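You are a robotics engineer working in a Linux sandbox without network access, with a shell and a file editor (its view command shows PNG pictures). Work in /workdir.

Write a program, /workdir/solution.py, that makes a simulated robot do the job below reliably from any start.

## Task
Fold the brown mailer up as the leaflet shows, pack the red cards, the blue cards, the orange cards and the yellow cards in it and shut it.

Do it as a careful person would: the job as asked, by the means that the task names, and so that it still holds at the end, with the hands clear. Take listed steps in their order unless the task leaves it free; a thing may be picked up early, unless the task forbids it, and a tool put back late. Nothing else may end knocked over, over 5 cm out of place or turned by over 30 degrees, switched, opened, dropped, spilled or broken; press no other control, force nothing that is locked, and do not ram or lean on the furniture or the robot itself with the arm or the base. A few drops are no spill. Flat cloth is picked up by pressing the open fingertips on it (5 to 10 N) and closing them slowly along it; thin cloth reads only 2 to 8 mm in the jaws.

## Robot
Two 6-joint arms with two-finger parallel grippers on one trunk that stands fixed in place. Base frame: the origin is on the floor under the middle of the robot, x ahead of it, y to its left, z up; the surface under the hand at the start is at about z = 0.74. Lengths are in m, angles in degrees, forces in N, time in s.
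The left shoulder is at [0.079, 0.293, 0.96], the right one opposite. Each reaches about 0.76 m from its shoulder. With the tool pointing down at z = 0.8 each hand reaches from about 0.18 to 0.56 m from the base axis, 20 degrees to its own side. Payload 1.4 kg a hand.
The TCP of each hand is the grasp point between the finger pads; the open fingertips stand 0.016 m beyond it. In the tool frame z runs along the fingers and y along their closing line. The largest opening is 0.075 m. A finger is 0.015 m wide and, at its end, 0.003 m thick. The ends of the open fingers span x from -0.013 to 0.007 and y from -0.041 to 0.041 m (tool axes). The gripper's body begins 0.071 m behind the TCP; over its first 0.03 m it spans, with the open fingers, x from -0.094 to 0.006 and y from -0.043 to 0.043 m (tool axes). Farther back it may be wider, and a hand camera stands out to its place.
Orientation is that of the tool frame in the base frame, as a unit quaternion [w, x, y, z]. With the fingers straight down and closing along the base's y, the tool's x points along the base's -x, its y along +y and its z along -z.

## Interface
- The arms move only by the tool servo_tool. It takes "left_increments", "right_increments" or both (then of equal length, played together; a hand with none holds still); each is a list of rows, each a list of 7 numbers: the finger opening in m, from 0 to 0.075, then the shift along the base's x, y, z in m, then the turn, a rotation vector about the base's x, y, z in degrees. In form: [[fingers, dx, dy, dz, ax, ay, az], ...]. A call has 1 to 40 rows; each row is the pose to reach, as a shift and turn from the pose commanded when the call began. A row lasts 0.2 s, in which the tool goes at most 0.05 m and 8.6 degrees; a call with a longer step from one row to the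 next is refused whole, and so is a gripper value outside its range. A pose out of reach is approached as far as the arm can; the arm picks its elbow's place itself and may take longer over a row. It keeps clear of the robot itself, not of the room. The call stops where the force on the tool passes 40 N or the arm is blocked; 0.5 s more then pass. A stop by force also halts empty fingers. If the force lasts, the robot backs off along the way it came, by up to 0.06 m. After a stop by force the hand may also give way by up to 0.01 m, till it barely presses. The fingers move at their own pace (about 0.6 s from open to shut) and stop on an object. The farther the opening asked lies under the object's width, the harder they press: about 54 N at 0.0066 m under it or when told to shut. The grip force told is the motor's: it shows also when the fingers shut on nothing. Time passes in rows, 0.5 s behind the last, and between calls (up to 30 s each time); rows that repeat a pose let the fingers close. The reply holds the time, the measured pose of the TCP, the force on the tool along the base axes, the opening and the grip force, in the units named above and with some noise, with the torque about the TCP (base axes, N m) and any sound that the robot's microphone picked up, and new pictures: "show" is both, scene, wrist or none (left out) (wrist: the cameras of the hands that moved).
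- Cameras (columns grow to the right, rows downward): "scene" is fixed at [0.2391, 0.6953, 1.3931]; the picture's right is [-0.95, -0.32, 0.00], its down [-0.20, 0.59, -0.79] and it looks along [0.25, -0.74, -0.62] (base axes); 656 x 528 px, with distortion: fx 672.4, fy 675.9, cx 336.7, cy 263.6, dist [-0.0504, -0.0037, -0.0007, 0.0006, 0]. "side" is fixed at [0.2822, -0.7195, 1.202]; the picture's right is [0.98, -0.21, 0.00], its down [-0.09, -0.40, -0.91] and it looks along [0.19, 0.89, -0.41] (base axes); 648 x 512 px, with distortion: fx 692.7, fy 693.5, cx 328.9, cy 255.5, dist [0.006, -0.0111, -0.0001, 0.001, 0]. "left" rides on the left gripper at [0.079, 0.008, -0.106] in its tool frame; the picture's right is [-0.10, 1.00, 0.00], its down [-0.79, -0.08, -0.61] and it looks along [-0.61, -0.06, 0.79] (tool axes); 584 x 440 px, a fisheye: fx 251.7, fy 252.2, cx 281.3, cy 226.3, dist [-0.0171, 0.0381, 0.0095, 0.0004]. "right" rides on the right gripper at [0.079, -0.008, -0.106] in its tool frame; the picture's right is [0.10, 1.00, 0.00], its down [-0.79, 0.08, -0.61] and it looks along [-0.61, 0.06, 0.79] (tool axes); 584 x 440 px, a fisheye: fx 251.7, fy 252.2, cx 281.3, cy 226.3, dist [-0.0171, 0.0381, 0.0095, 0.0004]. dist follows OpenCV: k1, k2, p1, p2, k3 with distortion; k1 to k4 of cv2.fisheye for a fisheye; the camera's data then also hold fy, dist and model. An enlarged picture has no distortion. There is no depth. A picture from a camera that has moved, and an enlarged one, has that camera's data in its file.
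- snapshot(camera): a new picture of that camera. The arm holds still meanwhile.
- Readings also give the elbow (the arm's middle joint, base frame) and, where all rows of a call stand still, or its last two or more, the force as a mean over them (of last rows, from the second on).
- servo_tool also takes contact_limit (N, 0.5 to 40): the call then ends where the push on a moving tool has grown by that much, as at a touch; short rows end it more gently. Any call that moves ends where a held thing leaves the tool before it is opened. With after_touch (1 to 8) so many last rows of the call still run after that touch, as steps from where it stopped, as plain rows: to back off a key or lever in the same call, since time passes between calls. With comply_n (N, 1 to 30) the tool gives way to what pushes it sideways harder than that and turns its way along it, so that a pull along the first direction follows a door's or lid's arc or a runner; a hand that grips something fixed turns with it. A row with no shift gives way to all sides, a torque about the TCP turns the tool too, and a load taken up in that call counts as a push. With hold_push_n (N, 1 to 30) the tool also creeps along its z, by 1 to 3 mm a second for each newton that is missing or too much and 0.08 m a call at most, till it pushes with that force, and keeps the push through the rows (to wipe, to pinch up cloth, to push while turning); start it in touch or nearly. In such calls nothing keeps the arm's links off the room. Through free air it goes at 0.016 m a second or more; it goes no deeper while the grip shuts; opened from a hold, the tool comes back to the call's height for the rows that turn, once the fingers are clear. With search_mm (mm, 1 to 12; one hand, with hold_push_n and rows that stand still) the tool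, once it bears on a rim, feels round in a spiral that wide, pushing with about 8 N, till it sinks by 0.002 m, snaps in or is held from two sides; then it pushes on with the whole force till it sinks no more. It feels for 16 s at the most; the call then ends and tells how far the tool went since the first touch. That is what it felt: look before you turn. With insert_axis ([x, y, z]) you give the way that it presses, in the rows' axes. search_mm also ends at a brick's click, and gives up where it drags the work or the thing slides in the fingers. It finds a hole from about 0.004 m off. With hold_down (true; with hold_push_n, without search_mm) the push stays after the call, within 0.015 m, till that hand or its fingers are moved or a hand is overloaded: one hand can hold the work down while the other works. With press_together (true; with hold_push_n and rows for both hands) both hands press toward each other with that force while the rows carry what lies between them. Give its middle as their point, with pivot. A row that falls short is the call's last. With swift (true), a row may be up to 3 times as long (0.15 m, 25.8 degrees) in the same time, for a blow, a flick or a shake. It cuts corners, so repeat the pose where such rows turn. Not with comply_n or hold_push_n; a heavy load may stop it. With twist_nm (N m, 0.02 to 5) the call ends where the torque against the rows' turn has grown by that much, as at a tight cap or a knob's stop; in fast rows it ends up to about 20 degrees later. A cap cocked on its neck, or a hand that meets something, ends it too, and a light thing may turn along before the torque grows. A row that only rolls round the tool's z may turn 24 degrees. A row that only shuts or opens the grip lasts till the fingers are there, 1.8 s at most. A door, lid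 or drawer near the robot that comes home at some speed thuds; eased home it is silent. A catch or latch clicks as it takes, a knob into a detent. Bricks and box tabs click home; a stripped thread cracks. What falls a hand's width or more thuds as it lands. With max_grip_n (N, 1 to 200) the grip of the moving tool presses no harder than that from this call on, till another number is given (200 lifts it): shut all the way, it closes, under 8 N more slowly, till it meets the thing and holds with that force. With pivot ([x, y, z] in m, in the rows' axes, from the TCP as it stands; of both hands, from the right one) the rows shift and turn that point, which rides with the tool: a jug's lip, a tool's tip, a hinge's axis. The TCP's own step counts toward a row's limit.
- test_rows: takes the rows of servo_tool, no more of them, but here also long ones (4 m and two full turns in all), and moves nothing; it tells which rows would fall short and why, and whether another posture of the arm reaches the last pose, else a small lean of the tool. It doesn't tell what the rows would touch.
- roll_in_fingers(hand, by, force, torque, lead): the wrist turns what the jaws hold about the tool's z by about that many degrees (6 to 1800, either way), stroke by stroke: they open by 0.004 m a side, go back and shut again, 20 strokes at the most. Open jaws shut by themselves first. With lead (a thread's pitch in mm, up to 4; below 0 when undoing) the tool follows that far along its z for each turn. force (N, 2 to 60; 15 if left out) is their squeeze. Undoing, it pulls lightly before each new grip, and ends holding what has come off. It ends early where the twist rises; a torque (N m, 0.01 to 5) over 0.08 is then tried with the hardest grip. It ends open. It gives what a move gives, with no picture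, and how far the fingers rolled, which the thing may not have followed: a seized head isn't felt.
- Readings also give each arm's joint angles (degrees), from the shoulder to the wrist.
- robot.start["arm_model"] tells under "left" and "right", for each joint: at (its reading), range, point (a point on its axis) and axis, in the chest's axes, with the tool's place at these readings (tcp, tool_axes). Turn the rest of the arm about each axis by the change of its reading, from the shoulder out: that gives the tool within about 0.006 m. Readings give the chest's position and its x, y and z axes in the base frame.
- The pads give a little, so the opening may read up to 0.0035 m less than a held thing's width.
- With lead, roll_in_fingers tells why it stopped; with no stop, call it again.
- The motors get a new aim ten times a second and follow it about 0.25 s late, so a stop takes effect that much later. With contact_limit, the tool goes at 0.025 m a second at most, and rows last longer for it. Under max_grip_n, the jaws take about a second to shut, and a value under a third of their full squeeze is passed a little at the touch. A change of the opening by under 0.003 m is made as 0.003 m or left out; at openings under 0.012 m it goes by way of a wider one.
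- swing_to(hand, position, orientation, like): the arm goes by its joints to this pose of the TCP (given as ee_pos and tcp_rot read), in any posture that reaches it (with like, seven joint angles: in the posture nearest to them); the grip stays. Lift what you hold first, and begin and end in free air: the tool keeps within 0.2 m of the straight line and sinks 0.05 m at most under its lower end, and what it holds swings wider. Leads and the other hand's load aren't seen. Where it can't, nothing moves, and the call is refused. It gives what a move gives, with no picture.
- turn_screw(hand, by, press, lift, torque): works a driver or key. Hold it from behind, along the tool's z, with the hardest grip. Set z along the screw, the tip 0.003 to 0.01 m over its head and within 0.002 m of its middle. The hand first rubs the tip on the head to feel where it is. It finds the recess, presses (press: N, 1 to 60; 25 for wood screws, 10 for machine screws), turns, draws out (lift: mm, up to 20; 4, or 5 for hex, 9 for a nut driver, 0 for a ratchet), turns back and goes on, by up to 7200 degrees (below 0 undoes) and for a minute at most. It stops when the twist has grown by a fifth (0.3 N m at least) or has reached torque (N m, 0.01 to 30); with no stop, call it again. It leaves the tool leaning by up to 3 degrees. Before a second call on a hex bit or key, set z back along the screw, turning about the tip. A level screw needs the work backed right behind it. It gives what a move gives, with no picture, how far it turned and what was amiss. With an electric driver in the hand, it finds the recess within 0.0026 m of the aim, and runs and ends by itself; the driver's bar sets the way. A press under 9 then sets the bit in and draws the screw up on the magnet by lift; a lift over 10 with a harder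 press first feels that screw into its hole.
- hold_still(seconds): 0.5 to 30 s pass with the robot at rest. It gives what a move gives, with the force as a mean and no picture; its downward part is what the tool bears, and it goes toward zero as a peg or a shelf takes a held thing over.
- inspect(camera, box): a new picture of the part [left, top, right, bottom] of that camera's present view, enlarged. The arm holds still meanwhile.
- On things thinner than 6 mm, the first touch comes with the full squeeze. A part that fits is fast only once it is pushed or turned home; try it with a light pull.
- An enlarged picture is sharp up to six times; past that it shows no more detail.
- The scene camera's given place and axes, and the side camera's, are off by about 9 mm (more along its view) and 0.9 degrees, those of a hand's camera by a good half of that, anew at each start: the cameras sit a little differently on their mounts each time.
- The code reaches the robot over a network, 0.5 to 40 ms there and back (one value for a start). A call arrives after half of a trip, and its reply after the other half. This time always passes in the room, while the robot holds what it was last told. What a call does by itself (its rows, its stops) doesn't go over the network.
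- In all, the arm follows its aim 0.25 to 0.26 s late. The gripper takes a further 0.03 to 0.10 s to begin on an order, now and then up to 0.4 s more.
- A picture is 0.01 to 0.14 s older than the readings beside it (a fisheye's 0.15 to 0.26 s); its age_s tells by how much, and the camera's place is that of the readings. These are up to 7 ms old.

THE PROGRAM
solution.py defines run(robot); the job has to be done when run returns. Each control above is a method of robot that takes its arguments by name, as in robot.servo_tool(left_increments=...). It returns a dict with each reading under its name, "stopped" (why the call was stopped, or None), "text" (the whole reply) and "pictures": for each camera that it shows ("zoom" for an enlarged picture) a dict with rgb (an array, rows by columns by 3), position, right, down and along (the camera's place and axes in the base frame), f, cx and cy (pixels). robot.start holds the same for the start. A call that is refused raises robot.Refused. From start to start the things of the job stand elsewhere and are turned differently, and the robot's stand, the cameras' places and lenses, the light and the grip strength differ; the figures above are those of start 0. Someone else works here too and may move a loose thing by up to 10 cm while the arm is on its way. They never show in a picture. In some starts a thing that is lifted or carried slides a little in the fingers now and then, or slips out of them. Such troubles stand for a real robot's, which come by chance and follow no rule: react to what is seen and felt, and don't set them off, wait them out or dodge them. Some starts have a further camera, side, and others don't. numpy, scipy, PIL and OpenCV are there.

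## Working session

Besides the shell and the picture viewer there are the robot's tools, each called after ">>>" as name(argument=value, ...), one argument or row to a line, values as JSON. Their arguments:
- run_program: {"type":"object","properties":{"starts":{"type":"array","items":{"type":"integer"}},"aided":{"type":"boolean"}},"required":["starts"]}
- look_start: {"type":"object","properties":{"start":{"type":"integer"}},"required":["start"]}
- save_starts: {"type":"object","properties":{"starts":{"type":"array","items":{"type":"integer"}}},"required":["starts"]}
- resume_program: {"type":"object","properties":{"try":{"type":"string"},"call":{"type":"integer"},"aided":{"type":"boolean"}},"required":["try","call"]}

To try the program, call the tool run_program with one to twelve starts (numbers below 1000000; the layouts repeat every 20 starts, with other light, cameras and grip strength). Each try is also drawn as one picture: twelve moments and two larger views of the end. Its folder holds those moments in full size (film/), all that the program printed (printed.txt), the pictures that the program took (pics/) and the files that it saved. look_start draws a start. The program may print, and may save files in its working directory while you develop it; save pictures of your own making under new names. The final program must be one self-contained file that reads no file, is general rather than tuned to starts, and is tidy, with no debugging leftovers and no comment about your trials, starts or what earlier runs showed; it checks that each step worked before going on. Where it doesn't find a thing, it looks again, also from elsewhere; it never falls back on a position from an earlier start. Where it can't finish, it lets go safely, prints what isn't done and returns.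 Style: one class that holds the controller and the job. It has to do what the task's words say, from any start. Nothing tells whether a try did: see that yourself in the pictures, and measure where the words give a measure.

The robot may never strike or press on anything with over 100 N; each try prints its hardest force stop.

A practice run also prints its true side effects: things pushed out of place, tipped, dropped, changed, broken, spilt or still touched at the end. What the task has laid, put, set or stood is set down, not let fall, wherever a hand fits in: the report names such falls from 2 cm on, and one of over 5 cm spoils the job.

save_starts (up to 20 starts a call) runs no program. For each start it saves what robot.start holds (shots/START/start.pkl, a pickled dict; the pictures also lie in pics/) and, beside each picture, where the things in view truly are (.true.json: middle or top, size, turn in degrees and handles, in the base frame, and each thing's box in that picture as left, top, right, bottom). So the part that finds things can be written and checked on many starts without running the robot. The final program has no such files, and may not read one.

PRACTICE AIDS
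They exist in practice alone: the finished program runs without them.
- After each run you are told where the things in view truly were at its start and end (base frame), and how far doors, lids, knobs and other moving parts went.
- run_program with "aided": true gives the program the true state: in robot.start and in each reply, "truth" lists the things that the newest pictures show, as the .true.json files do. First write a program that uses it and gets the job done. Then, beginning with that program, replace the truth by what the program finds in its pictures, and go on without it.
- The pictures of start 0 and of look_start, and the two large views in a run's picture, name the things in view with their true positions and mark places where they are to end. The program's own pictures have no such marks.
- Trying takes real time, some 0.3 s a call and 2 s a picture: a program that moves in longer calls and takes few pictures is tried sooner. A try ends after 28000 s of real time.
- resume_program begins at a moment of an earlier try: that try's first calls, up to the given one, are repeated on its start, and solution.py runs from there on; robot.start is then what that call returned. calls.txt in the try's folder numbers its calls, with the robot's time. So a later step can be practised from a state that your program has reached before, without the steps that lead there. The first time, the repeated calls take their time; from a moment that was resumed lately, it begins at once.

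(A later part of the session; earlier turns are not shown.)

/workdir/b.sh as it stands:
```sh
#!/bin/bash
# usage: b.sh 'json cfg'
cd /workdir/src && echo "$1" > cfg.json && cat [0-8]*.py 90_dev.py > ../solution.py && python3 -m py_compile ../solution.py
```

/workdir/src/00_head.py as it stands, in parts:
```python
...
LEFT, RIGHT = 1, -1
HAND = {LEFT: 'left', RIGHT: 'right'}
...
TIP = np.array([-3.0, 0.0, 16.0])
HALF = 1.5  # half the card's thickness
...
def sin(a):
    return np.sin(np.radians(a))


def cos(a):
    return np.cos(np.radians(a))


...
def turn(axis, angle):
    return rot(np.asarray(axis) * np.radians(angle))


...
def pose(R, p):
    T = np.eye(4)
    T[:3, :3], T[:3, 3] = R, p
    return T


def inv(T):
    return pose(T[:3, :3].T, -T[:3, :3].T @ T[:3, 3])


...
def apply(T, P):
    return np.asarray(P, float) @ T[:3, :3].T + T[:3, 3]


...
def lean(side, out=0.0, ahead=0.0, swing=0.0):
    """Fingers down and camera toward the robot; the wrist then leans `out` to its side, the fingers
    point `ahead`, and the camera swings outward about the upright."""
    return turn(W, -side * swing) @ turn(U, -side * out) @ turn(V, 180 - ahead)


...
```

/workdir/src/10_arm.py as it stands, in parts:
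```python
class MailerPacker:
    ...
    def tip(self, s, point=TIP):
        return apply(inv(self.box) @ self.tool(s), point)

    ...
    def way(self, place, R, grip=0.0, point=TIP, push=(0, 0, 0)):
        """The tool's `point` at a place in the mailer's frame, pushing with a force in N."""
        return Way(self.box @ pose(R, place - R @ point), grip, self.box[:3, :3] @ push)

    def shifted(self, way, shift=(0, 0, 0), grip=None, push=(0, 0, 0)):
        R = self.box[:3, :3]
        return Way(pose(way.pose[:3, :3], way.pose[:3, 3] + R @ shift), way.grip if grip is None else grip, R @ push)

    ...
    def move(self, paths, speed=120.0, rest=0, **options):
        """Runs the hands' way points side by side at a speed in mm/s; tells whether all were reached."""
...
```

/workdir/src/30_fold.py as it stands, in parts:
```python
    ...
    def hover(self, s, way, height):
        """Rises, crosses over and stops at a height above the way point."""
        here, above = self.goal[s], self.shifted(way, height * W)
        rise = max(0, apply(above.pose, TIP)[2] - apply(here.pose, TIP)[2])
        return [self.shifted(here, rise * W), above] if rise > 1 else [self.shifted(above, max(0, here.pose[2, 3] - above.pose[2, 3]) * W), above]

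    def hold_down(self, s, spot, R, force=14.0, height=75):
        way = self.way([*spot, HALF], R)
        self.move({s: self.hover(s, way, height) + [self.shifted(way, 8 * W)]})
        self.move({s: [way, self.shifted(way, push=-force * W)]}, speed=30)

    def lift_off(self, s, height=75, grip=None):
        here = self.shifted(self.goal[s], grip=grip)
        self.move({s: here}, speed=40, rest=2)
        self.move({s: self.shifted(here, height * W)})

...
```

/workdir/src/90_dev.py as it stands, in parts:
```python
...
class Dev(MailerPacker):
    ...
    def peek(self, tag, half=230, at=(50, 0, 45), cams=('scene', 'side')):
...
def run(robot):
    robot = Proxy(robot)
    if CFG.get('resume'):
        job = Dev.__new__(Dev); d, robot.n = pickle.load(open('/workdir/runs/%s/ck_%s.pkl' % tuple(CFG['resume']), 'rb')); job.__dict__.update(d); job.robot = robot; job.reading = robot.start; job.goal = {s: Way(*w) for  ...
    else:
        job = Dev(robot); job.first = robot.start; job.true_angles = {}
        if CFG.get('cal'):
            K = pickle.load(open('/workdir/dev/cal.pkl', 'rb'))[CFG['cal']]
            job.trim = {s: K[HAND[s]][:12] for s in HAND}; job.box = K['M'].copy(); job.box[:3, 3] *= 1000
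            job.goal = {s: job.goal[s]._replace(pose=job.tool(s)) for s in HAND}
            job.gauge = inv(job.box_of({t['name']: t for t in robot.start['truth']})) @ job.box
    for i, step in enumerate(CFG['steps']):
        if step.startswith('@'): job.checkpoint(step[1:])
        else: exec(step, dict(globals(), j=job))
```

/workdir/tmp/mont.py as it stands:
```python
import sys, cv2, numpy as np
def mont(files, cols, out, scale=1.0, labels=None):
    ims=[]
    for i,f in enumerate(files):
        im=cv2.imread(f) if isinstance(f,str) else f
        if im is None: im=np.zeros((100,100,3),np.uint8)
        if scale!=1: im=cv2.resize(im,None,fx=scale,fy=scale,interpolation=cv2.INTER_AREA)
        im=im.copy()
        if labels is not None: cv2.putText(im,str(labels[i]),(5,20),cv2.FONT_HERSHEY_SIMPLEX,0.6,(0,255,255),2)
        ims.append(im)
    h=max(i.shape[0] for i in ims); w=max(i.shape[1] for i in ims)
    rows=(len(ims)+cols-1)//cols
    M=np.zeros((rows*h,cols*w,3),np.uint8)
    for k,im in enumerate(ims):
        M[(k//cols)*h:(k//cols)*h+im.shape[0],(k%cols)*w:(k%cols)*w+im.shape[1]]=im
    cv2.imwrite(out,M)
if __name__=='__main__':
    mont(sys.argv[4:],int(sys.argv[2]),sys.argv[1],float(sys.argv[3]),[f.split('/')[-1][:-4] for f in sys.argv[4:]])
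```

```bash
cd /workdir; cat > src/x1.txt <<'E'
def tipzoom(s,pt,half=34):
    p=j.first['pictures'][HAND[s]]; C=pose(np.stack([p['right'],p['down'],p['along']],1),1000*np.array(p['position']))
    w,x,y,z=j.first[HAND[s]+'_tcp_rot']; T=pose(Rotation.from_quat([x,y,z,w]).as_matrix(),1000*np.array(j.first[HAND[s]+'_ee_pos']))
    P=apply(inv(C)@T,pt); r=np.hypot(P[0],P[1]); u=P[:2]/r*np.arctan2(r,P[2])*p['f']+[p['cx'],p['cy']]
    r=j.robot.inspect(camera=HAND[s],box=[int(u[0]-half),int(u[1]-half*.75),int(u[0]+half),int(u[1]+half*.75)])
    return {t['name'][13:]:t['now'] for t in r.get('truth') if abs(t.get('now',0))>.2}
def trial(s,u,v,L,tilt,ahead,F,speed,steps,pics=False):
    inward=-s*V; edge=np.array([u,s*v,0])
    R=lean(s,tilt,ahead); pad=TIP-V*20*np.sign(inward@R[:,1])
    at=lambda out,up,push=(0,0,0): j.way(edge-out*inward+up*W,R,40,pad,push)
    j.move({s:[at(9,10)]})
    j.move({s:[at(9,-HALF),at(9,-HALF,-4*W)]},speed=25,rest=2); fl=j.tip(s,pad)[2]
    j.move({s:[at(0,fl,-2.5*W),at(0,fl,F*inward-1.5*W)]},speed=25,rest=2); t0=j.tip(s,pad); out=[]; reach=(edge-t0)@inward
    if pics: tipzoom(s,pad)
    for a in steps:
        j.move({s:at(reach-L*(1-cos(a)),fl+L*sin(a),F*inward+0.7*W)},speed=speed); d=j.tip(s,pad)-t0; out.append('%.0f/%.1f'%(np.degrees(np.arcsin(d[2]/L)),d@inward))
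        if pics: out.append(tipzoom(s,pad).get('right lid wing'))
    print(j.robot.n,tilt,ahead,F,speed,'fl %.1f reach %.1f'%(fl,reach),*out,tipzoom(s,pad).get('right lid wing'))
    j.move({s:[at(reach,fl+L*.25),at(12,L*.25)]},speed=60)
s=RIGHT
j.hold_down(-s,(192,-s*30),lean(-s,20,15),force=18)
w=j.way((192,-139,8),lean(s,20,15),40); j.move({s:j.hover(s,w,70)})
trial(s,192,130,48,20,15,6,18,(1,3,6,9,12),True)
for tilt,ahead in ((20,15),(10,15),(20,0),(10,0),(35,0)):
    for F in (3.5,7):
        for speed,steps in ((10,(13,)),(45,(13,))):
            trial(s,192,130,48,tilt,ahead,F,speed,steps)
E
./b.sh '{"cal":14,"steps":["exec(open(\"/workdir/src/x1.txt\").read())"]}'; sed -i 's/else: exec(step, dict(globals(), j=job))/else: exec(step, env)/; s/    for i, step in enumerate(CFG/    env = dict(globals(), j=job)\n&/' src/90_dev.py;  ./b.sh '{"cal":14,"steps":["exec(open(\"/workdir/src/x1.txt\").read())"]}'
```

```text
(no output)
```

>>> run_program(
  starts=[14],
  aided=true,
)

```text
start 14: the program ran to its end; ended at 185 s after 139 calls; force stops 0; side effects: mailer lid is still touched; picture: runs/020_start14/film.png
truly, at the start (base frame, m): brown mailer middle [0.387, -0.012, 0.741], turned -91.0 degrees; red cards middle [0.493, 0.213, 0.749], turned 0.0 degrees; brown mailer inside top [0.391, -0.012, 0.743], turned -91.0 degrees; blue cards middle [0.595, -0.2, 0.749], turned 2.0 degrees; orange cards middle [0.585, 0.191, 0.749], turned 10.0 degrees; yellow cards middle [0.673, -0.243, 0.749], turned -17.0 degrees; pink ticket roll middle [0.288, -0.433, 0.755], turned -65.0 degrees; pink ticket roll middle [0.36, -0.432, 0.755], turned -15.0 degrees; pink ticket roll middle [0.422, -0.388, 0.755], turned 10.0 degrees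; pink ticket roll middle [0.284, -0.36, 0.755], turned -90.0 degrees; pink ticket roll middle [0.356, -0.358, 0.755], turned -40.0 degrees; peg stand middle [0.547, -0.39, 0.767], turned -90.0 degrees; brown mailer right inner wall middle [0.384, -0.198, 0.741], turned to 0.0 degrees (shut 90.0, open 0.0); brown mailer left inner wall middle [0.391, 0.175, 0.741], turned to 0.0 degrees (shut 90.0, open 0.0); brown mailer right wall top middle [0.385, -0.167, 0.741], turned to 0.0 degrees (shut 90.0, open 0.0); brown mailer left wall top middle [0.39, 0.143, 0.741], turned to 0.0 degrees (shut 90.0, open 0.0)
truly, at the end (base frame, m): brown mailer middle [0.388, -0.012, 0.742], turned -91.0 degrees; red cards middle [0.493, 0.213, 0.749], turned 0.0 degrees; brown mailer inside top [0.392, -0.012, 0.743], turned -91.0 degrees; blue cards middle [0.595, -0.201, 0.749], turned 3.0 degrees; orange cards middle [0.585, 0.191, 0.749], turned 10.0 degrees; yellow cards middle [0.673, -0.243, 0.749], turned -17.0 degrees; brown mailer lid middle [0.572, -0.014, 0.741], turned to 0.0 degrees (shut 90.0, open 0.0); brown mailer right lid wing middle [0.572, -0.118, 0.742], turned to 0.1 degrees (shut 90.0, open 0.0); brown mailer left lid wing middle [0.575, 0.089, 0.742], turned to 0.1 degrees (shut 90.0, open 0.0); brown mailer right back ear middle [0.478, -0.131, 0.742], turned to 0.0 degrees (shut 90.0, open 0.0); brown mailer back wall middle [0.481, -0.013, 0.741], turned to -0.0 degrees (shut 90.0, open 0.0); brown mailer tuck flap middle [0.66, -0.015, 0.742], turned to 0.0 degrees (shut 90.0, open 0.0); brown mailer left back ear middle [0.481, 0.106, 0.742], turned to 0.0 degrees (shut 90.0, open 0.0); brown mailer right outer wall middle [0.386, -0.134, 0.742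], turned to 0.0 degrees (shut 90.0, open 0.0); brown mailer right wall top middle [0.386, -0.166, 0.742], turned to -0.0 degrees (shut 90.0, open 0.0); brown mailer right inner wall middle [0.385, -0.198, 0.742], turned to -0.0 degrees (shut 90.0, open 0.0)
truly, parts that move: brown mailer right inner wall turns from 90 (shut) to 0 (open) degrees: 0 at the start, 0 to 0 on the way, -0 at the end; brown mailer left inner wall turns from 90 (shut) to 0 (open) degrees: 0 at the start, 0 to 0 on the way, 0 at the end; brown mailer right wall top turns from 90 (shut) to 0 (open) degrees: 0 at the start, 0 to 0 on the way, -0 at the end; brown mailer left wall top turns from 90 (shut) to 0 (open) degrees: 0 at the start, 0 to 0 on the way, 0 at the end; brown mailer lid turns from 90 (shut) to 0 (open) degrees: -0 at the start, -0 to -0 on the way, 0 at the end; brown mailer left lid wing turns from 90 (shut) to 0 (open) degrees: 0 at the start, 0 to 0.1 on the way, 0.1 at the end; brown mailer tuck flap turns from 90 (shut) to 0 (open) degrees: -0 at the start, -0 to -0 on the way, 0 at the end; brown mailer back wall turns from 90 (shut) to 0 (open) degrees: -0 at the start, -0 to -0 on the way, -0 at the end
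17 20 15 6 18 fl -2.7 reach -2.9 1/0.4 0.5 1/0.6 0.5 2/0.7 0.9 4/0.5 2.8 7/0.7 5.3 5.3
23 20 15 3.5 10 fl -2.9 reach -1.6 6/0.3 4.6
29 20 15 3.5 45 fl -2.6 reach -1.4 5/0.6 4.6
35 20 15 7 10 fl -2.6 reach -3.3 7/1.0 6.1
41 20 15 7 45 fl -2.8 reach -3.5 10/1.6 8.6
47 10 15 3.5 10 fl -2.7 reach -2.2 8/0.5 6.7
53 10 15 3.5 45 fl -2.5 reach -2.2 6/0.6 3.7
59 10 15 7 10 fl -2.8 reach -4.3 11/1.1 9.5
65 10 15 7 45 fl -2.6 reach -4.7 8/0.6 6.7
71 20 0 3.5 10 fl -1.4 reach -2.6 14/18.3 1.3
77 20 0 3.5 45 fl -0.6 reach -2.8 15/16.6 1.4
83 20 0 7 10 fl -2.7 reach -6.9 9/-0.1 9.2
89 20 0 7 45 fl -2.9 reach -5.4 22/40.2 0.8
95 10 0 3.5 10 fl -2.5 reach 4.3 10/14.6 0.5
101 10 0 3.5 45 fl -3.3 reach -2.7 11/12.5 0.5
107 10 0 7 10 fl -3.9 reach -11.2 18/34.4 1.1
113 10 0 7 45 fl -4.0 reach -12.7 10/30.9 0.7
119 35 0 3.5 10 fl -0.8 reach 1.6 25/19.5 None
125 35 0 3.5 45 fl 0.4 reach -3.5 23/20.9 None
131 35 0 7 10 fl -0.3 reach -11.3 35/35.6 None
137 35 0 7 45 fl 1.0 reach -7.6 26/38.5 None
```

```bash
cd /workdir; ls runs/020_start14/pics/*zoom.png | tr '\n' ' '; python3 tmp/mont.py tmp/m1.png 4 0.6 $(ls runs/020_start14/pics/*zoom.png | head -7) runs/020_start14/pics/0{41,71,83,89}_zoom.png runs/020_start14/pics/119_zoom.png
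```

```text
runs/020_start14/pics/010_zoom.png runs/020_start14/pics/012_zoom.png runs/020_start14/pics/014_zoom.png runs/020_start14/pics/016_zoom.png runs/020_start14/pics/018_zoom.png runs/020_start14/pics/020_zoom.png runs/020_start14/pics/021_zoom.png runs/020_start14/pics/029_zoom.png runs/020_start14/pics/036_zoom.png runs/020_start14/pics/043_zoom.png runs/020_start14/pics/051_zoom.png runs/020_start14/pics/058_zoom.png runs/020_start14/pics/066_zoom.png runs/020_start14/pics/073_zoom.png runs/020_start14/pics/080_zoom.png runs/020_start14/pics/088_zoom.png runs/020_start14/pics/095_zoom.png runs/020_start14/pics/102_zoom.png runs/020_start14/pics/109_zoom.png runs/020_start14/pics/116_zoom.png runs/020_start14/pics/123_zoom.png runs/020_start14/pics/130_zoom.png runs/020_start14/pics/137_zoom.png runs/020_start14/pics/144_zoom.png runs/020_start14/pics/151_zoom.png runs/020_start14/pics/158_zoom.png runs/020_start14/pics/164_zoom.png [ WARN:0@0.090] global loadsave.cpp:275 findDecoder imread_('runs/020_start14/pics/041_zoom.png'): can't open/read file: check file path/integrity
[ WARN:0@0.091] global loadsave.cpp:275 findDecoder imread_('runs/020_start14/pics/071_zoom.png'): can't open/read file: check file path/integrity
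[ WARN:0@0.091] global loadsave.cpp:275 findDecoder imread_('runs/020_start14/pics/083_zoom.png'): can't open/read file: check file path/integrity
[ WARN:0@0.091] global loadsave.cpp:275 findDecoder imread_('runs/020_start14/pics/089_zoom.png'): can't open/read file: check file path/integrity
[ WARN:0@0.091] global loadsave.cpp:275 findDecoder imread_('runs/020_start14/pics/119_zoom.png'): can't open/read file: check file path/integrity
```

View /workdir/tmp/m1.png

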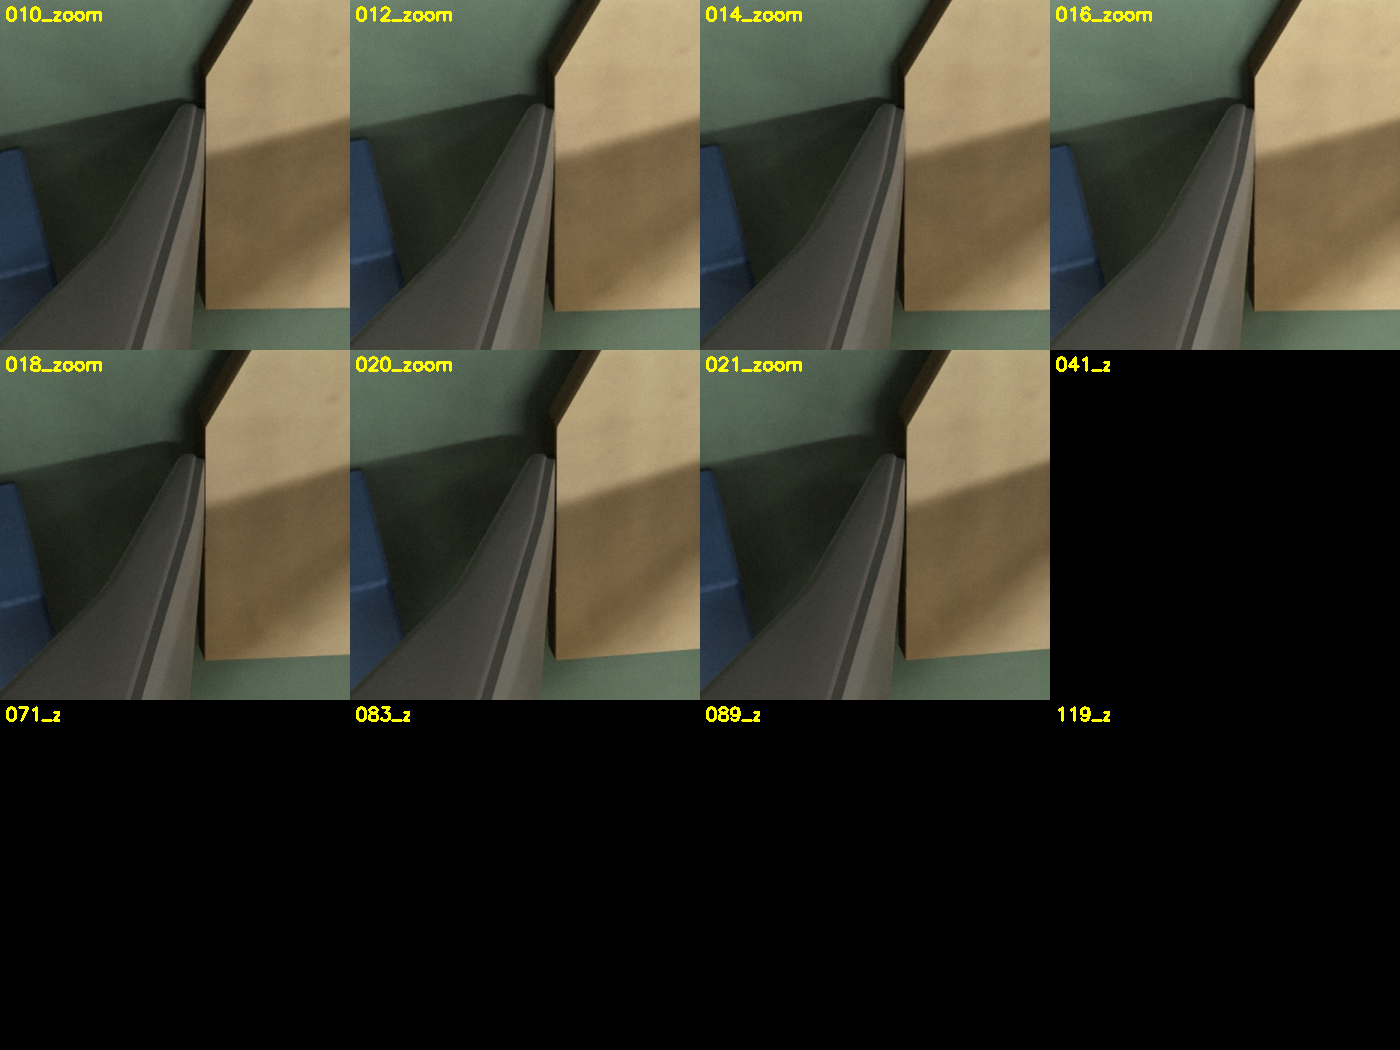

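```bash
cd /workdir; python3 - <<'E'
s=open('src/x1.txt').read()
s=s[:s.index('def trial')]+'''def trial(s,u,v,L,tilt,ahead,F,speed,steps,name,g=40):
    inward=-s*V; edge=np.array([u,s*v,0])
    R=lean(s,tilt,ahead); pad=TIP-V*g/2*np.sign(inward@R[:,1])
    at=lambda out,up,push=(0,0,0): j.way(edge-out*inward+up*W,R,g,pad,push)
    j.hold_down(-s,(u,-s*30),lean(-s,20,ahead),force=20); hold=j.goal[-s]
    j.move({s:j.hover(s,at(9,0),75)+[at(9,10)]})
    j.move({s:[at(9,-HALF),at(9,-HALF,-4*W)]},speed=25,rest=2); fl=j.tip(s,pad)[2]
    j.move({s:[at(0,fl,-2.5*W),at(0,fl,F*inward-1.5*W)],-s:[hold,j.shifted(hold,push=-20*W-0.6*F*inward)]},speed=30,rest=2); t0=j.tip(s,pad); out=[]; reach=(edge-t0)@inward
    for a in steps:
        j.move({s:at(-2-L*(1-cos(a)),fl+L*sin(a),F*(1-a/120)*inward+0.7*W)},speed=speed); d=j.tip(s,pad)-t0; out.append('%.0f/%.1f'%(np.degrees(np.arctan2(d[2],L-d@inward)),np.hypot(d[2],L-d@inward)-L))
        out.append(tipzoom(s,pad).get(HAND[s]+' '+name))
    j.move({s:[at(-L*.2,fl+L*.6),at(12,L*.6),at(12,75)],-s:[hold]},speed=60); j.lift_off(-s)
    print(s,name,tilt,ahead,F,speed,'fl %.1f reach %.1f'%(fl,reach),*out)
trial(RIGHT,203,130,48,10,15,11,25,(8,16,24,32,40),'lid wing')
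trial(LEFT,203,130,48,6,15,11,25,(8,16,24,32,40),'lid wing',70)
trial(RIGHT,0,213.2,62,10,15,9,25,(8,16,24,32,40),'wall top')
trial(LEFT,0,213.2,62,6,0,9,25,(8,16,24,32,40),'wall top',70)
j.peek('end')
'''
open('src/x1.txt','w').write(s)
E
```

```text
(no output)
```

>>> run_program(
  starts=[14],
  aided=true,
)

```text
start 14: the program ran to its end; ended at 102 s after 74 calls; force stops 0; side effects: none; picture: runs/021_start14/film.png
truly, at the start (base frame, m): brown mailer middle [0.387, -0.012, 0.741], turned -91.0 degrees; red cards middle [0.493, 0.213, 0.749], turned 0.0 degrees; brown mailer inside top [0.391, -0.012, 0.743], turned -91.0 degrees; blue cards middle [0.595, -0.2, 0.749], turned 2.0 degrees; orange cards middle [0.585, 0.191, 0.749], turned 10.0 degrees; yellow cards middle [0.673, -0.243, 0.749], turned -17.0 degrees; pink ticket roll middle [0.288, -0.433, 0.755], turned -65.0 degrees; pink ticket roll middle [0.36, -0.432, 0.755], turned -15.0 degrees; pink ticket roll middle [0.422, -0.388, 0.755], turned 10.0 degrees; pink ticket roll middle [0.284, -0.36, 0.755], turned -90.0 degrees; pink ticket roll middle [0.356, -0.358, 0.755], turned -40.0 degrees; peg stand middle [0.547, -0.39, 0.767], turned -90.0 degrees; brown mailer right inner wall middle [0.384, -0.198, 0.741], turned to 0.0 degrees (shut 90.0, open 0.0); brown mailer left inner wall middle [0.391, 0.175, 0.741], turned to 0.0 degrees (shut 90.0, open 0.0); brown mailer right wall top middle [0.385, -0.167, 0.741], turned to 0.0 degrees (shut 90.0, open 0.0); brown mailer left wall top middle [0.39, 0.143, 0.741], turned to 0.0 degrees (shut 90.0, open 0.0)
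truly, at the end (base frame, m): brown mailer middle [0.382, -0.028, 0.741], turned -96.0 degrees; red cards middle [0.493, 0.213, 0.749], turned 0.0 degrees; brown mailer inside top [0.386, -0.028, 0.743], turned -96.0 degrees; blue cards middle [0.593, -0.216, 0.749], turned 6.0 degrees; orange cards middle [0.585, 0.191, 0.749], turned 10.0 degrees; yellow cards middle [0.673, -0.243, 0.749], turned -17.0 degrees; brown mailer left inner wall middle [0.402, 0.158, 0.742], turned to -0.4 degrees (shut 90.0, open 0.0); brown mailer left wall top middle [0.398, 0.126, 0.742], turned to -0.5 degrees (shut 90.0, open 0.0); brown mailer left outer wall middle [0.395, 0.094, 0.742], turned to 0.8 degrees (shut 90.0, open 0.0); brown mailer front wall middle [0.29, -0.018, 0.742], turned to 0.0 degrees (shut 90.0, open 0.0); brown mailer right outer wall middle [0.369, -0.15, 0.742], turned to 0.0 degrees (shut 90.0, open 0.0); brown mailer back wall middle [0.475, -0.038, 0.741], turned to -0.0 degrees (shut 90.0, open 0.0); brown mailer left front ear middle [0.303, 0.1, 0.742], turned to 0.0 degrees (shut 90.0, open 0.0); brown mailer right wall top middle [0.365, -0.182, 0.742], turned to -0.0 degrees (shut 90.0, open 0.0); brown mailer right front ear middle [0.278, -0.136, 0.742], turned to 0.0 degrees (shut 90.0, open 0.0); brown mailer right back ear middle [0.461, -0.155, 0.742], turned to 0.0 degrees (shut 90.0, open 0.0)
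truly, parts that move: brown mailer right inner wall turns from 90 (shut) to 0 (open) degrees: 0 at the start, 0 to 0 on the way, 0 at the end; brown mailer left inner wall turns from 90 (shut) to 0 (open) degrees: 0 at the start, -0.4 to 9.6 on the way, -0.4 at the end; brown mailer right wall top turns from 90 (shut) to 0 (open) degrees: 0 at the start, 0 to 0 on the way, -0 at the end; brown mailer left wall top turns from 90 (shut) to 0 (open) degrees: 0 at the start, -0.5 to 9.8 on the way, -0.5 at the end; brown mailer lid turns from 90 (shut) to 0 (open) degrees: 0 at the start, 0 to 0 on the way, 0 at the end; brown mailer left lid wing turns from 90 (shut) to 0 (open) degrees: 0 at the start, 0 to 0.2 on the way, 0.2 at the end; brown mailer tuck flap turns from 90 (shut) to 0 (open) degrees: 0 at the start, 0 to 0 on the way, 0 at the end; brown mailer back wall turns from 90 (shut) to 0 (open) degrees: -0 at the start, -0 to -0 on the way, -0 at the end
-1 lid wing 10 15 11 25 fl -3.1 reach -7.1 6/0.4 4.8 10/0.9 8.5 17/1.5 16.7 28/2.5 9.3 108/-1.9 6.8
NOTE 23 ['stopped in row 7 (left hand): the arm was blocked (hand on something outside); the commanded pose is now the measured one']
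1 lid wing 6 15 11 25 fl 0.6 reach 5.2 158/1.9 None 152/2.1 None 147/0.7 None 140/-3.2 None 132/0.9 None
-1 wall top 10 15 9 25 fl 1.9 reach -0.9 17/-38.1 None 31/-35.9 None 46/-30.9 None 53/-26.5 None 63/-22.6 None
1 wall top 6 0 9 25 fl -3.1 reach -15.6 3/-0.2 None 12/0.8 3.4 19/1.8 5.9 28/2.8 9.8 37/2.8 -0.5
#74 t102 end: oL 1 off [ -5.  -15.1   0. ] -5.2 tilt 0
```

```bash
cd /workdir; python3 - <<'E'
s=open('src/x1.txt').read()
s=s[:s.index('def trial')]+'''def trial(s,u,v,L,tilt,ahead,F,g=40,name='lid wing',swing=0):
    inward=-s*V; edge=np.array([u,s*v,0])
    R=lean(s,tilt,ahead,swing); pad=TIP-V*g/2*np.sign(inward@R[:,1])
    at=lambda out,up,push=(0,0,0): j.way(edge-out*inward+up*W,R,g,pad,push)
    j.move({s:[at(7,12)]})
    j.move({s:[at(7,-HALF),at(7,-HALF,-4*W)]},speed=25,rest=2); fl=j.tip(s,pad)[2]
    j.move({s:[at(0,fl,-2.5*W),at(0,fl,F*inward-1.5*W)]},speed=30,rest=2); t0=j.tip(s,pad); out=[]; reach=(edge-t0)@inward
    j.move({s:at(-2,fl+12,F*inward+0.7*W)},speed=25)
    for k in range(4):
        d=j.tip(s,pad)-t0; a=tipzoom(s,pad).get(HAND[s]+' '+name,0)
        out.append('z%.1f slip%.1f'%(d[2],d[2]-L*sin(a)))
        if d@inward>8: break
        if k<3: j.reading=j.robot.hold_still(seconds=2.5)
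    j.move({s:[at(0,12),at(12,12)]},speed=60)
    print(tilt,ahead,F,g,swing,'fl %.1f reach %.1f'%(fl,reach),*out)
s=LEFT
j.hold_down(-s,(200,-s*30),lean(-s,20,15),force=22)
w=j.way((200,s*139,8),lean(s,10,15),40); j.move({s:j.hover(s,w,70)})
for a in ((10,15,6),(10,15,3),(20,15,6),(5,15,6,74),(5,30,6,74),(10,30,6),(10,5,6),(5,5,6,74),(10,15,6,40,'lid wing',10),(10,15,6,40,'lid wing',-10)):
    trial(s,203,130,48,*a)
j.peek('end')
'''
open('src/x1.txt','w').write(s)
E
```

```text
(no output)
```

>>> run_program(
  starts=[14],
  aided=true,
)

```text
start 14: the program ran to its end; ended at 159 s after 107 calls; force stops 0; side effects: mailer lid is still touched; picture: runs/022_start14/film.png
truly, at the start (base frame, m): brown mailer middle [0.387, -0.012, 0.741], turned -91.0 degrees; red cards middle [0.493, 0.213, 0.749], turned 0.0 degrees; brown mailer inside top [0.391, -0.012, 0.743], turned -91.0 degrees; blue cards middle [0.595, -0.2, 0.749], turned 2.0 degrees; orange cards middle [0.585, 0.191, 0.749], turned 10.0 degrees; yellow cards middle [0.673, -0.243, 0.749], turned -17.0 degrees; pink ticket roll middle [0.288, -0.433, 0.755], turned -65.0 degrees; pink ticket roll middle [0.36, -0.432, 0.755], turned -15.0 degrees; pink ticket roll middle [0.422, -0.388, 0.755], turned 10.0 degrees; pink ticket roll middle [0.284, -0.36, 0.755], turned -90.0 degrees; pink ticket roll middle [0.356, -0.358, 0.755], turned -40.0 degrees; peg stand middle [0.547, -0.39, 0.767], turned -90.0 degrees; brown mailer right inner wall middle [0.384, -0.198, 0.741], turned to 0.0 degrees (shut 90.0, open 0.0); brown mailer left inner wall middle [0.391, 0.175, 0.741], turned to 0.0 degrees (shut 90.0, open 0.0); brown mailer right wall top middle [0.385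, -0.167, 0.741], turned to 0.0 degrees (shut 90.0, open 0.0); brown mailer left wall top middle [0.39, 0.143, 0.741], turned to 0.0 degrees (shut 90.0, open 0.0)
truly, at the end (base frame, m): brown mailer middle [0.387, -0.012, 0.742], turned -91.0 degrees; red cards middle [0.493, 0.213, 0.749], turned 0.0 degrees; brown mailer inside top [0.391, -0.012, 0.743], turned -91.0 degrees; blue cards middle [0.595, -0.2, 0.749], turned 2.0 degrees; orange cards middle [0.585, 0.191, 0.749], turned 10.0 degrees; yellow cards middle [0.673, -0.243, 0.749], turned -17.0 degrees; brown mailer left lid wing middle [0.575, 0.088, 0.742], turned to 0.7 degrees (shut 90.0, open 0.0); brown mailer lid middle [0.572, -0.015, 0.741], turned to 0.0 degrees (shut 90.0, open 0.0); brown mailer right lid wing middle [0.572, -0.119, 0.742], turned to 0.1 degrees (shut 90.0, open 0.0); brown mailer tuck flap middle [0.66, -0.017, 0.741], turned to 0.1 degrees (shut 90.0, open 0.0); brown mailer back wall middle [0.481, -0.014, 0.741], turned to -0.0 degrees (shut 90.0, open 0.0); brown mailer left back ear middle [0.481, 0.105, 0.742], turned to 0.0 degrees (shut 90.0, open 0.0); brown mailer right back ear middle [0.477, -0.132, 0.742], turned to 0.0 degrees (shut 90.0, open 0.0); brown mailer left outer wall middle [0.39, 0.111, 0.742], turned to -0.0 degrees (shut 90.0, open 0.0); brown mailer left wall top middle [0.39, 0.143, 0.742], turned to -0.0 degrees (shut 90.0, open 0.0); brown mailer left inner wall middle [0.391, 0.175, 0.742], turned to 0.0 degrees (shut 90.0, open 0.0)
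truly, parts that move: brown mailer right inner wall turns from 90 (shut) to 0 (open) degrees: 0 at the start, 0 to 0 on the way, 0 at the end; brown mailer left inner wall turns from 90 (shut) to 0 (open) degrees: 0 at the start, 0 to 0 on the way, 0 at the end; brown mailer right wall top turns from 90 (shut) to 0 (open) degrees: 0 at the start, 0 to 0 on the way, 0 at the end; brown mailer left wall top turns from 90 (shut) to 0 (open) degrees: 0 at the start, 0 to 0 on the way, -0 at the end; brown mailer lid turns from 90 (shut) to 0 (open) degrees: -0 at the start, -0 to -0 on the way, 0 at the end; brown mailer right lid wing turns from 90 (shut) to 0 (open) degrees: 0 at the start, 0 to 0.1 on the way, 0.1 at the end; brown mailer tuck flap turns from 90 (shut) to 0 (open) degrees: -0 at the start, -0 to 0.1 on the way, 0.1 at the end; brown mailer back wall turns from 90 (shut) to 0 (open) degrees: -0 at the start, -0 to -0 on the way, -0 at the end
10 15 6 40 0 fl -1.8 reach -2.9 z11.1 slip1.1 z11.6 slip1.6 z11.6 slip1.6 z11.6 slip1.6
10 15 3 40 0 fl -1.6 reach -1.1 z7.5 slip0.8 z8.0 slip1.4 z8.0 slip1.4 z8.0 slip1.4
20 15 6 40 0 fl -3.7 reach -1.4 z7.3 slip1.5 z7.5 slip1.7 z7.5 slip1.7 z7.5 slip1.7
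5 15 6 74 0 fl 1.6 reach -5.3 z8.0 slip1.0 z7.3 slip0.3 z7.3 slip0.3 z7.3 slip0.3
5 30 6 74 0 fl -0.5 reach -2.4 z6.6 slip0.9 z6.4 slip0.7 z6.4 slip0.7 z6.4 slip0.7
10 30 6 40 0 fl -1.3 reach -1.7 z4.7 slip1.7 z4.4 slip1.4 z4.4 slip1.4 z4.4 slip1.4
10 5 6 40 0 fl 0.0 reach -10.1 z14.1 slip13.0
5 5 6 74 0 fl 0.7 reach -11.8 z5.7 slip4.6
10 15 6 40 10 fl -0.9 reach -4.7 z20.5 slip20.5
10 15 6 40 -10 fl -2.6 reach -1.5 z8.8 slip2.4 z7.7 slip1.3 z7.7 slip1.3 z7.7 slip1.3
#107 t159 end:  off [-0.3 -0.   0. ] -0.1 tilt 0
```

```bash
cd /workdir; python3 - <<'E'
s=open('src/x1.txt').read()
s=s[:s.index('def trial')]+'''def trial(s,u,v,L,tilt,ahead,F,name,g=40,swing=0,steps=(10,20,30,40,50)):
    inward=-s*V; edge=np.array([u,s*v,0])
    R=lean(s,tilt,ahead,swing); pad=TIP-V*g/2*np.sign(inward@R[:,1])+U*6*np.sign(ahead)
    at=lambda out,up,push=(0,0,0): j.way(edge-out*inward+up*W,R,g,pad,push)
    j.hold_down(-s,(u,-s*30),lean(-s,20,15 if u>100 else 0),force=22); hold=j.goal[-s]
    j.move({s:j.hover(s,at(8,0),75)+[at(8,10)]})
    j.move({s:[at(8,-HALF),at(8,-HALF,-4*W)]},speed=25,rest=2); fl=j.tip(s,pad)[2]
    j.move({s:[at(0,fl,-2.5*W),at(0,fl,F*inward-1.5*W)]},speed=30,rest=2); t0=j.tip(s,pad); out=[]; reach=(edge-t0)@inward
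    for a in steps:
        j.move({s:at(-2-L*(1-cos(a)),fl+L*sin(a),F*(1-a/150)*inward+1.2*W)},speed=30); d=j.tip(s,pad)-t0; out.append('%.0f/%.1f'%(np.degrees(np.arctan2(d[2],L-d@inward)),np.hypot(d[2],L-d@inward)-L))
        out.append(tipzoom(s,pad).get(HAND[s]+' '+name))
    j.move({s:[at(-L*.2,fl+L*.7),at(12,L*.7),at(12,75)],-s:[hold]},speed=60); j.lift_off(-s)
    print(s,name,tilt,ahead,F,'fl %.1f reach %.1f'%(fl,reach),*out)
trial(RIGHT,200,130,48,10,30,6,'lid wing',swing=-3)
trial(LEFT,200,130,48,10,42,6,'lid wing',swing=-3)
trial(RIGHT,0,213.2,62,10,25,6,'wall top',swing=-3)
trial(LEFT,0,213.2,62,10,-25,6,'wall top',swing=6)
j.peek('end')
'''
open('src/x1.txt','w').write(s)
E
```

```text
(no output)
```

>>> run_program(
  starts=[14],
  aided=true,
)

```text
start 14: the program ran to its end; ended at 100 s after 74 calls; force stops 0; side effects: none; picture: runs/023_start14/film.png
truly, at the start (base frame, m): brown mailer middle [0.387, -0.012, 0.741], turned -91.0 degrees; red cards middle [0.493, 0.213, 0.749], turned 0.0 degrees; brown mailer inside top [0.391, -0.012, 0.743], turned -91.0 degrees; blue cards middle [0.595, -0.2, 0.749], turned 2.0 degrees; orange cards middle [0.585, 0.191, 0.749], turned 10.0 degrees; yellow cards middle [0.673, -0.243, 0.749], turned -17.0 degrees; pink ticket roll middle [0.288, -0.433, 0.755], turned -65.0 degrees; pink ticket roll middle [0.36, -0.432, 0.755], turned -15.0 degrees; pink ticket roll middle [0.422, -0.388, 0.755], turned 10.0 degrees; pink ticket roll middle [0.284, -0.36, 0.755], turned -90.0 degrees; pink ticket roll middle [0.356, -0.358, 0.755], turned -40.0 degrees; peg stand middle [0.547, -0.39, 0.767], turned -90.0 degrees; brown mailer right inner wall middle [0.384, -0.198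, 0.741], turned to 0.0 degrees (shut 90.0, open 0.0); brown mailer left inner wall middle [0.391, 0.175, 0.741], turned to 0.0 degrees (shut 90.0, open 0.0); brown mailer right wall top middle [0.385, -0.167, 0.741], turned to 0.0 degrees (shut 90.0, open 0.0); brown mailer left wall top middle [0.39, 0.143, 0.741], turned to 0.0 degrees (shut 90.0, open 0.0)
truly, at the end (base frame, m): brown mailer middle [0.387, -0.012, 0.741], turned -91.0 degrees; red cards middle [0.493, 0.213, 0.749], turned 0.0 degrees; brown mailer inside top [0.391, -0.012, 0.743], turned -91.0 degrees; blue cards middle [0.595, -0.2, 0.749], turned 2.0 degrees; orange cards middle [0.585, 0.191, 0.749], turned 10.0 degrees; yellow cards middle [0.673, -0.243, 0.749], turned -17.0 degrees; brown mailer left inner wall middle [0.391, 0.175, 0.743], turned to -1.1 degrees (shut 90.0, open 0.0); brown mailer left wall top middle [0.39, 0.143, 0.742], turned to 0.3 degrees (shut 90.0, open 0.0); brown mailer right outer wall middle [0.384, -0.134, 0.742], turned to 0.4 degrees (shut 90.0, open 0.0); brown mailer left outer wall middle [0.389, 0.111, 0.742], turned to 0.9 degrees (shut 90.0, open 0.0); brown mailer front wall middle [0.294, -0.01, 0.742], turned to 0.0 degrees (shut 90.0, open 0.0); brown mailer back wall middle [0.48, -0.014, 0.741], turned to -0.0 degrees (shut 90.0, open 0.0); brown mailer right wall top middle [0.383, -0.167, 0.742], turned to 0.8 degrees (shut 90.0, open 0.0); brown mailer right front ear middle [0.292, -0.128, 0.742], turned to 0.0 degrees (shut 90.0, open 0.0); brown mailer right back ear middle [0.476, -0.132, 0.742], turned to 0.0 degrees (shut 90.0, open 0.0); brown mailer left front ear middle [0.297, 0.109, 0.742], turned to 0.0 degrees (shut 90.0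, open 0.0)
truly, parts that move: brown mailer right inner wall turns from 90 (shut) to 0 (open) degrees: 0 at the start, -1.3 to 14.7 on the way, -1.3 at the end; brown mailer left inner wall turns from 90 (shut) to 0 (open) degrees: 0 at the start, -1.1 to 11.5 on the way, -1.1 at the end; brown mailer right wall top turns from 90 (shut) to 0 (open) degrees: 0 at the start, 0 to 16.2 on the way, 0.8 at the end; brown mailer left wall top turns from 90 (shut) to 0 (open) degrees: 0 at the start, 0 to 12.2 on the way, 0.3 at the end; brown mailer lid turns from 90 (shut) to 0 (open) degrees: -0 at the start, -0 to -0 on the way, 0 at the end; brown mailer left lid wing turns from 90 (shut) to 0 (open) degrees: 0 at the start, 0 to 36.8 on the way, 13.3 at the end; brown mailer tuck flap turns from 90 (shut) to 0 (open) degrees: -0 at the start, -0 to 0.1 on the way, 0.1 at the end; brown mailer back wall turns from 90 (shut) to 0 (open) degrees: -0 at the start, -0 to -0 on the way, -0 at the end
-1 lid wing 10 30 6 fl -3.2 reach -4.1 5/0.4 2.8 12/0.5 9.8 19/0.9 17.1 30/1.7 28.0 82/-6.4 11.3
1 lid wing 10 42 6 fl -3.0 reach -2.0 4/0.4 2.1 10/0.8 9.1 18/1.1 16.1 27/1.6 26.2 37/1.8 36.8
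-1 wall top 10 25 6 fl 0.7 reach -3.0 8/0.3 1.6 19/1.6 5.6 28/3.1 9.3 37/4.8 12.8 44/6.0 16.2
1 wall top 10 -25 6 fl -4.5 reach -2.4 11/0.6 2.0 20/1.5 5.7 28/3.1 8.1 38/4.9 12.2 53/1.4 0.3
#74 t100 end: iL -1 oL 1 tR 1 off [-0.5  0.3  0. ] -0.4 tilt 0
```

```bash
cd /workdir; python3 - <<'E'
s=open('src/x1.txt').read()
s=s[:s.index('def trial')]+'''def trial(s,u,v,L,tilt,ahead,F,name,g=40,swing=0,steps=(12,24,36,48,60),roll=0.6):
    inward=-s*V; edge=np.array([u,s*v,0])
    R=lean(s,tilt,ahead,swing); pad=TIP-V*g/2*np.sign(inward@R[:,1])+U*6*np.sign(ahead)
    at=lambda out,up,push=(0,0,0),a=0: j.way(edge-out*inward+up*W,turn(s*U,a)@R,g,pad,push)
    j.hold_down(-s,(u,-s*55),lean(-s,30,15 if u>100 else 0),force=22); hold=j.goal[-s]
    j.move({s:j.hover(s,at(8,0),75)+[at(8,10)]})
    j.move({s:[at(8,-HALF),at(8,-HALF,-4*W)]},speed=25,rest=2); fl=j.tip(s,pad)[2]
    j.move({s:[at(0,fl,-2.5*W),at(0,fl,F*inward-1.5*W)]},speed=30,rest=2); t0=j.tip(s,pad); out=[]; reach=(edge-t0)@inward
    for a in steps:
        j.move({s:at(-2-L*(1-cos(a)),fl+L*sin(a),F*(cos(a/2)*inward-sin(a/2)*W)+1.5*W,roll*a)},speed=30); d=j.tip(s,pad)-t0; out.append('%.0f/%.1f'%(np.degrees(np.arctan2(d[2],L-d@inward)),np.hypot(d[2],L-d@inward)-L))
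        A=tipzoom(s,pad,60); out.append([A.get(HAND[s]+' '+n) for n in name])
    j.move({s:[at(-L*(1-cos(a)),fl+L*sin(a),a=roll*a),at(12,L*.7),at(12,75)],-s:[hold]},speed=60); j.lift_off(-s)
    print(s,tilt,ahead,F,'fl %.1f reach %.1f'%(fl,reach),*out)
N=('outer wall','wall top','inner wall')
trial(RIGHT,0,213.2,60,10,25,6,N,swing=-3)
trial(LEFT,0,213.2,60,10,-25,6,N,swing=6)
trial(RIGHT,200,130,48,10,30,6,['lid wing'],swing=-3,steps=(12,24,36,48),roll=0.5)
j.peek('end')
'''
open('src/x1.txt','w').write(s)
E
```

```text
(no output)
```

>>> run_program(
  starts=[14],
  aided=true,
)

```text
start 14: the program ran to its end; ended at 79 s after 55 calls; force stops 0; side effects: none; picture: runs/024_start14/film.png
truly, at the start (base frame, m): brown mailer middle [0.387, -0.012, 0.741], turned -91.0 degrees; red cards middle [0.493, 0.213, 0.749], turned 0.0 degrees; brown mailer inside top [0.391, -0.012, 0.743], turned -91.0 degrees; blue cards middle [0.595, -0.2, 0.749], turned 2.0 degrees; orange cards middle [0.585, 0.191, 0.749], turned 10.0 degrees; yellow cards middle [0.673, -0.243, 0.749], turned -17.0 degrees; pink ticket roll middle [0.288, -0.433, 0.755], turned -65.0 degrees; pink ticket roll middle [0.36, -0.432, 0.755], turned -15.0 degrees; pink ticket roll middle [0.422, -0.388, 0.755], turned 10.0 degrees; pink ticket roll middle [0.284, -0.36, 0.755], turned -90.0 degrees; pink ticket roll middle [0.356, -0.358, 0.755], turned -40.0 degrees; peg stand middle [0.547, -0.39, 0.767], turned -90.0 degrees; brown mailer right inner wall middle [0.384, -0.198, 0.741], turned to 0.0 degrees (shut 90.0, open 0.0); brown mailer left inner wall middle [0.391, 0.175, 0.741], turned to 0.0 degrees (shut 90.0, open 0.0); brown mailer right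 wall top middle [0.385, -0.167, 0.741], turned to 0.0 degrees (shut 90.0, open 0.0); brown mailer left wall top middle [0.39, 0.143, 0.741], turned to 0.0 degrees (shut 90.0, open 0.0)
truly, at the end (base frame, m): brown mailer middle [0.378, -0.046, 0.742], turned -94.0 degrees; red cards middle [0.493, 0.213, 0.749], turned 0.0 degrees; brown mailer inside top [0.382, -0.046, 0.743], turned -94.0 degrees; blue cards middle [0.589, -0.228, 0.749], turned 0.0 degrees; orange cards middle [0.585, 0.191, 0.749], turned 10.0 degrees; yellow cards middle [0.673, -0.243, 0.749], turned -17.0 degrees; brown mailer right lid wing middle [0.556, -0.163, 0.742], turned to -0.0 degrees (shut 90.0, open 0.0); brown mailer right back ear middle [0.461, -0.171, 0.742], turned to 0.0 degrees (shut 90.0, open 0.0); brown mailer left lid wing middle [0.572, 0.043, 0.742], turned to -0.0 degrees (shut 90.0, open 0.0); brown mailer lid middle [0.562, -0.06, 0.742], turned to 0.0 degrees (shut 90.0, open 0.0); brown mailer left back ear middle [0.479, 0.065, 0.742], turned to 0.1 degrees (shut 90.0, open 0.0); brown mailer back wall middle [0.471, -0.053, 0.742], turned to -0.0 degrees (shut 90.0, open 0.0); brown mailer tuck flap middle [0.65, -0.066, 0.742], turned to 0.0 degrees (shut 90.0, open 0.0); brown mailer right outer wall middle [0.369, -0.168, 0.742], turned to 0.0 degrees (shut 90.0, open 0.0); brown mailer right wall top middle [0.367, -0.2, 0.743], turned to 17.6 degrees (shut 90.0, open 0.0); brown mailer right inner wall middle [0.365, -0.23, 0.752], turned to -0.3 degrees (shut 90.0, open 0.0)
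truly, parts that move: brown mailer right inner wall turns from 90 (shut) to 0 (open) degrees: 0 at the start, -0.3 to 14.8 on the way, -0.3 at the end; brown mailer left inner wall turns from 90 (shut) to 0 (open) degrees: 0 at the start, 0 to 14.4 on the way, 3.6 at the end; brown mailer right wall top turns from 90 (shut) to 0 (open) degrees: 0 at the start, 0 to 44.6 on the way, 17.6 at the end; brown mailer left wall top turns from 90 (shut) to 0 (open) degrees: 0 at the start, 0 to 15 on the way, 4 at the end; brown mailer left outer wall turns from 90 (shut) to 0 (open) degrees: 0 at the start, 0 to 6.6 on the way, 0.1 at the end; brown mailer left front ear turns from 90 (shut) to 0 (open) degrees: -0 at the start, -0 to 0.1 on the way, 0.1 at the end; brown mailer left back ear turns from 90 (shut) to 0 (open) degrees: 0 at the start, 0 to 0.1 on the way, 0.1 at the end; brown mailer front wall turns from 90 (shut) to 0 (open) degrees: 0 at the start, 0 to 0 on the way, 0 at the end
-1 10 25 6 fl 0.5 reach -3.2 10/-0.1 [2.7, 1.9, 1.6] 22/0.5 [4.4, 6.7, 6.3] 35/2.3 [6.5, 11.5, 11.0] 46/3.9 [7.3, 17.5, 14.6] 61/0.1 [None, 44.6, 14.8]
NOTE 32 ['left hand out of reach, approached as far as the arm can: row 2 (row 2: joint 4 at its end (1 is at the shoulder); short by 0.005 m and 3.0 degrees)']
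NOTE 34 ['left hand out of reach, approached as far as the arm can: row 1 (row 1: joint 4 at its end (1 is at the shoulder); short by 0.011 m and 3.0 degrees)']
1 10 -25 6 fl -4.5 reach -2.5 11/0.1 [2.8, 2.2, 1.9] 26/1.9 [5.4, 8.2, 7.8] 38/3.4 [6.6, 13.1, 12.6] 33/-7.0 [None, 14.1, 14.2] 32/-9.0 [None, 13.2, 13.5]
NOTE 37 ['left hand out of reach, approached as far as the arm can: row 1 (row 1: joint 4 at its end (1 is at the shoulder); short by 0.01 m and 0.0 degrees)']
-1 10 30 6 fl -4.3 reach 45.5 9/-1.9 [None] 16/-2.7 [None] 22/-3.3 [None] 31/-6.3 [None]
#55 t79 end: tR 18 off [ -8.7 -33.7   0. ] -3.3 tilt 0
```

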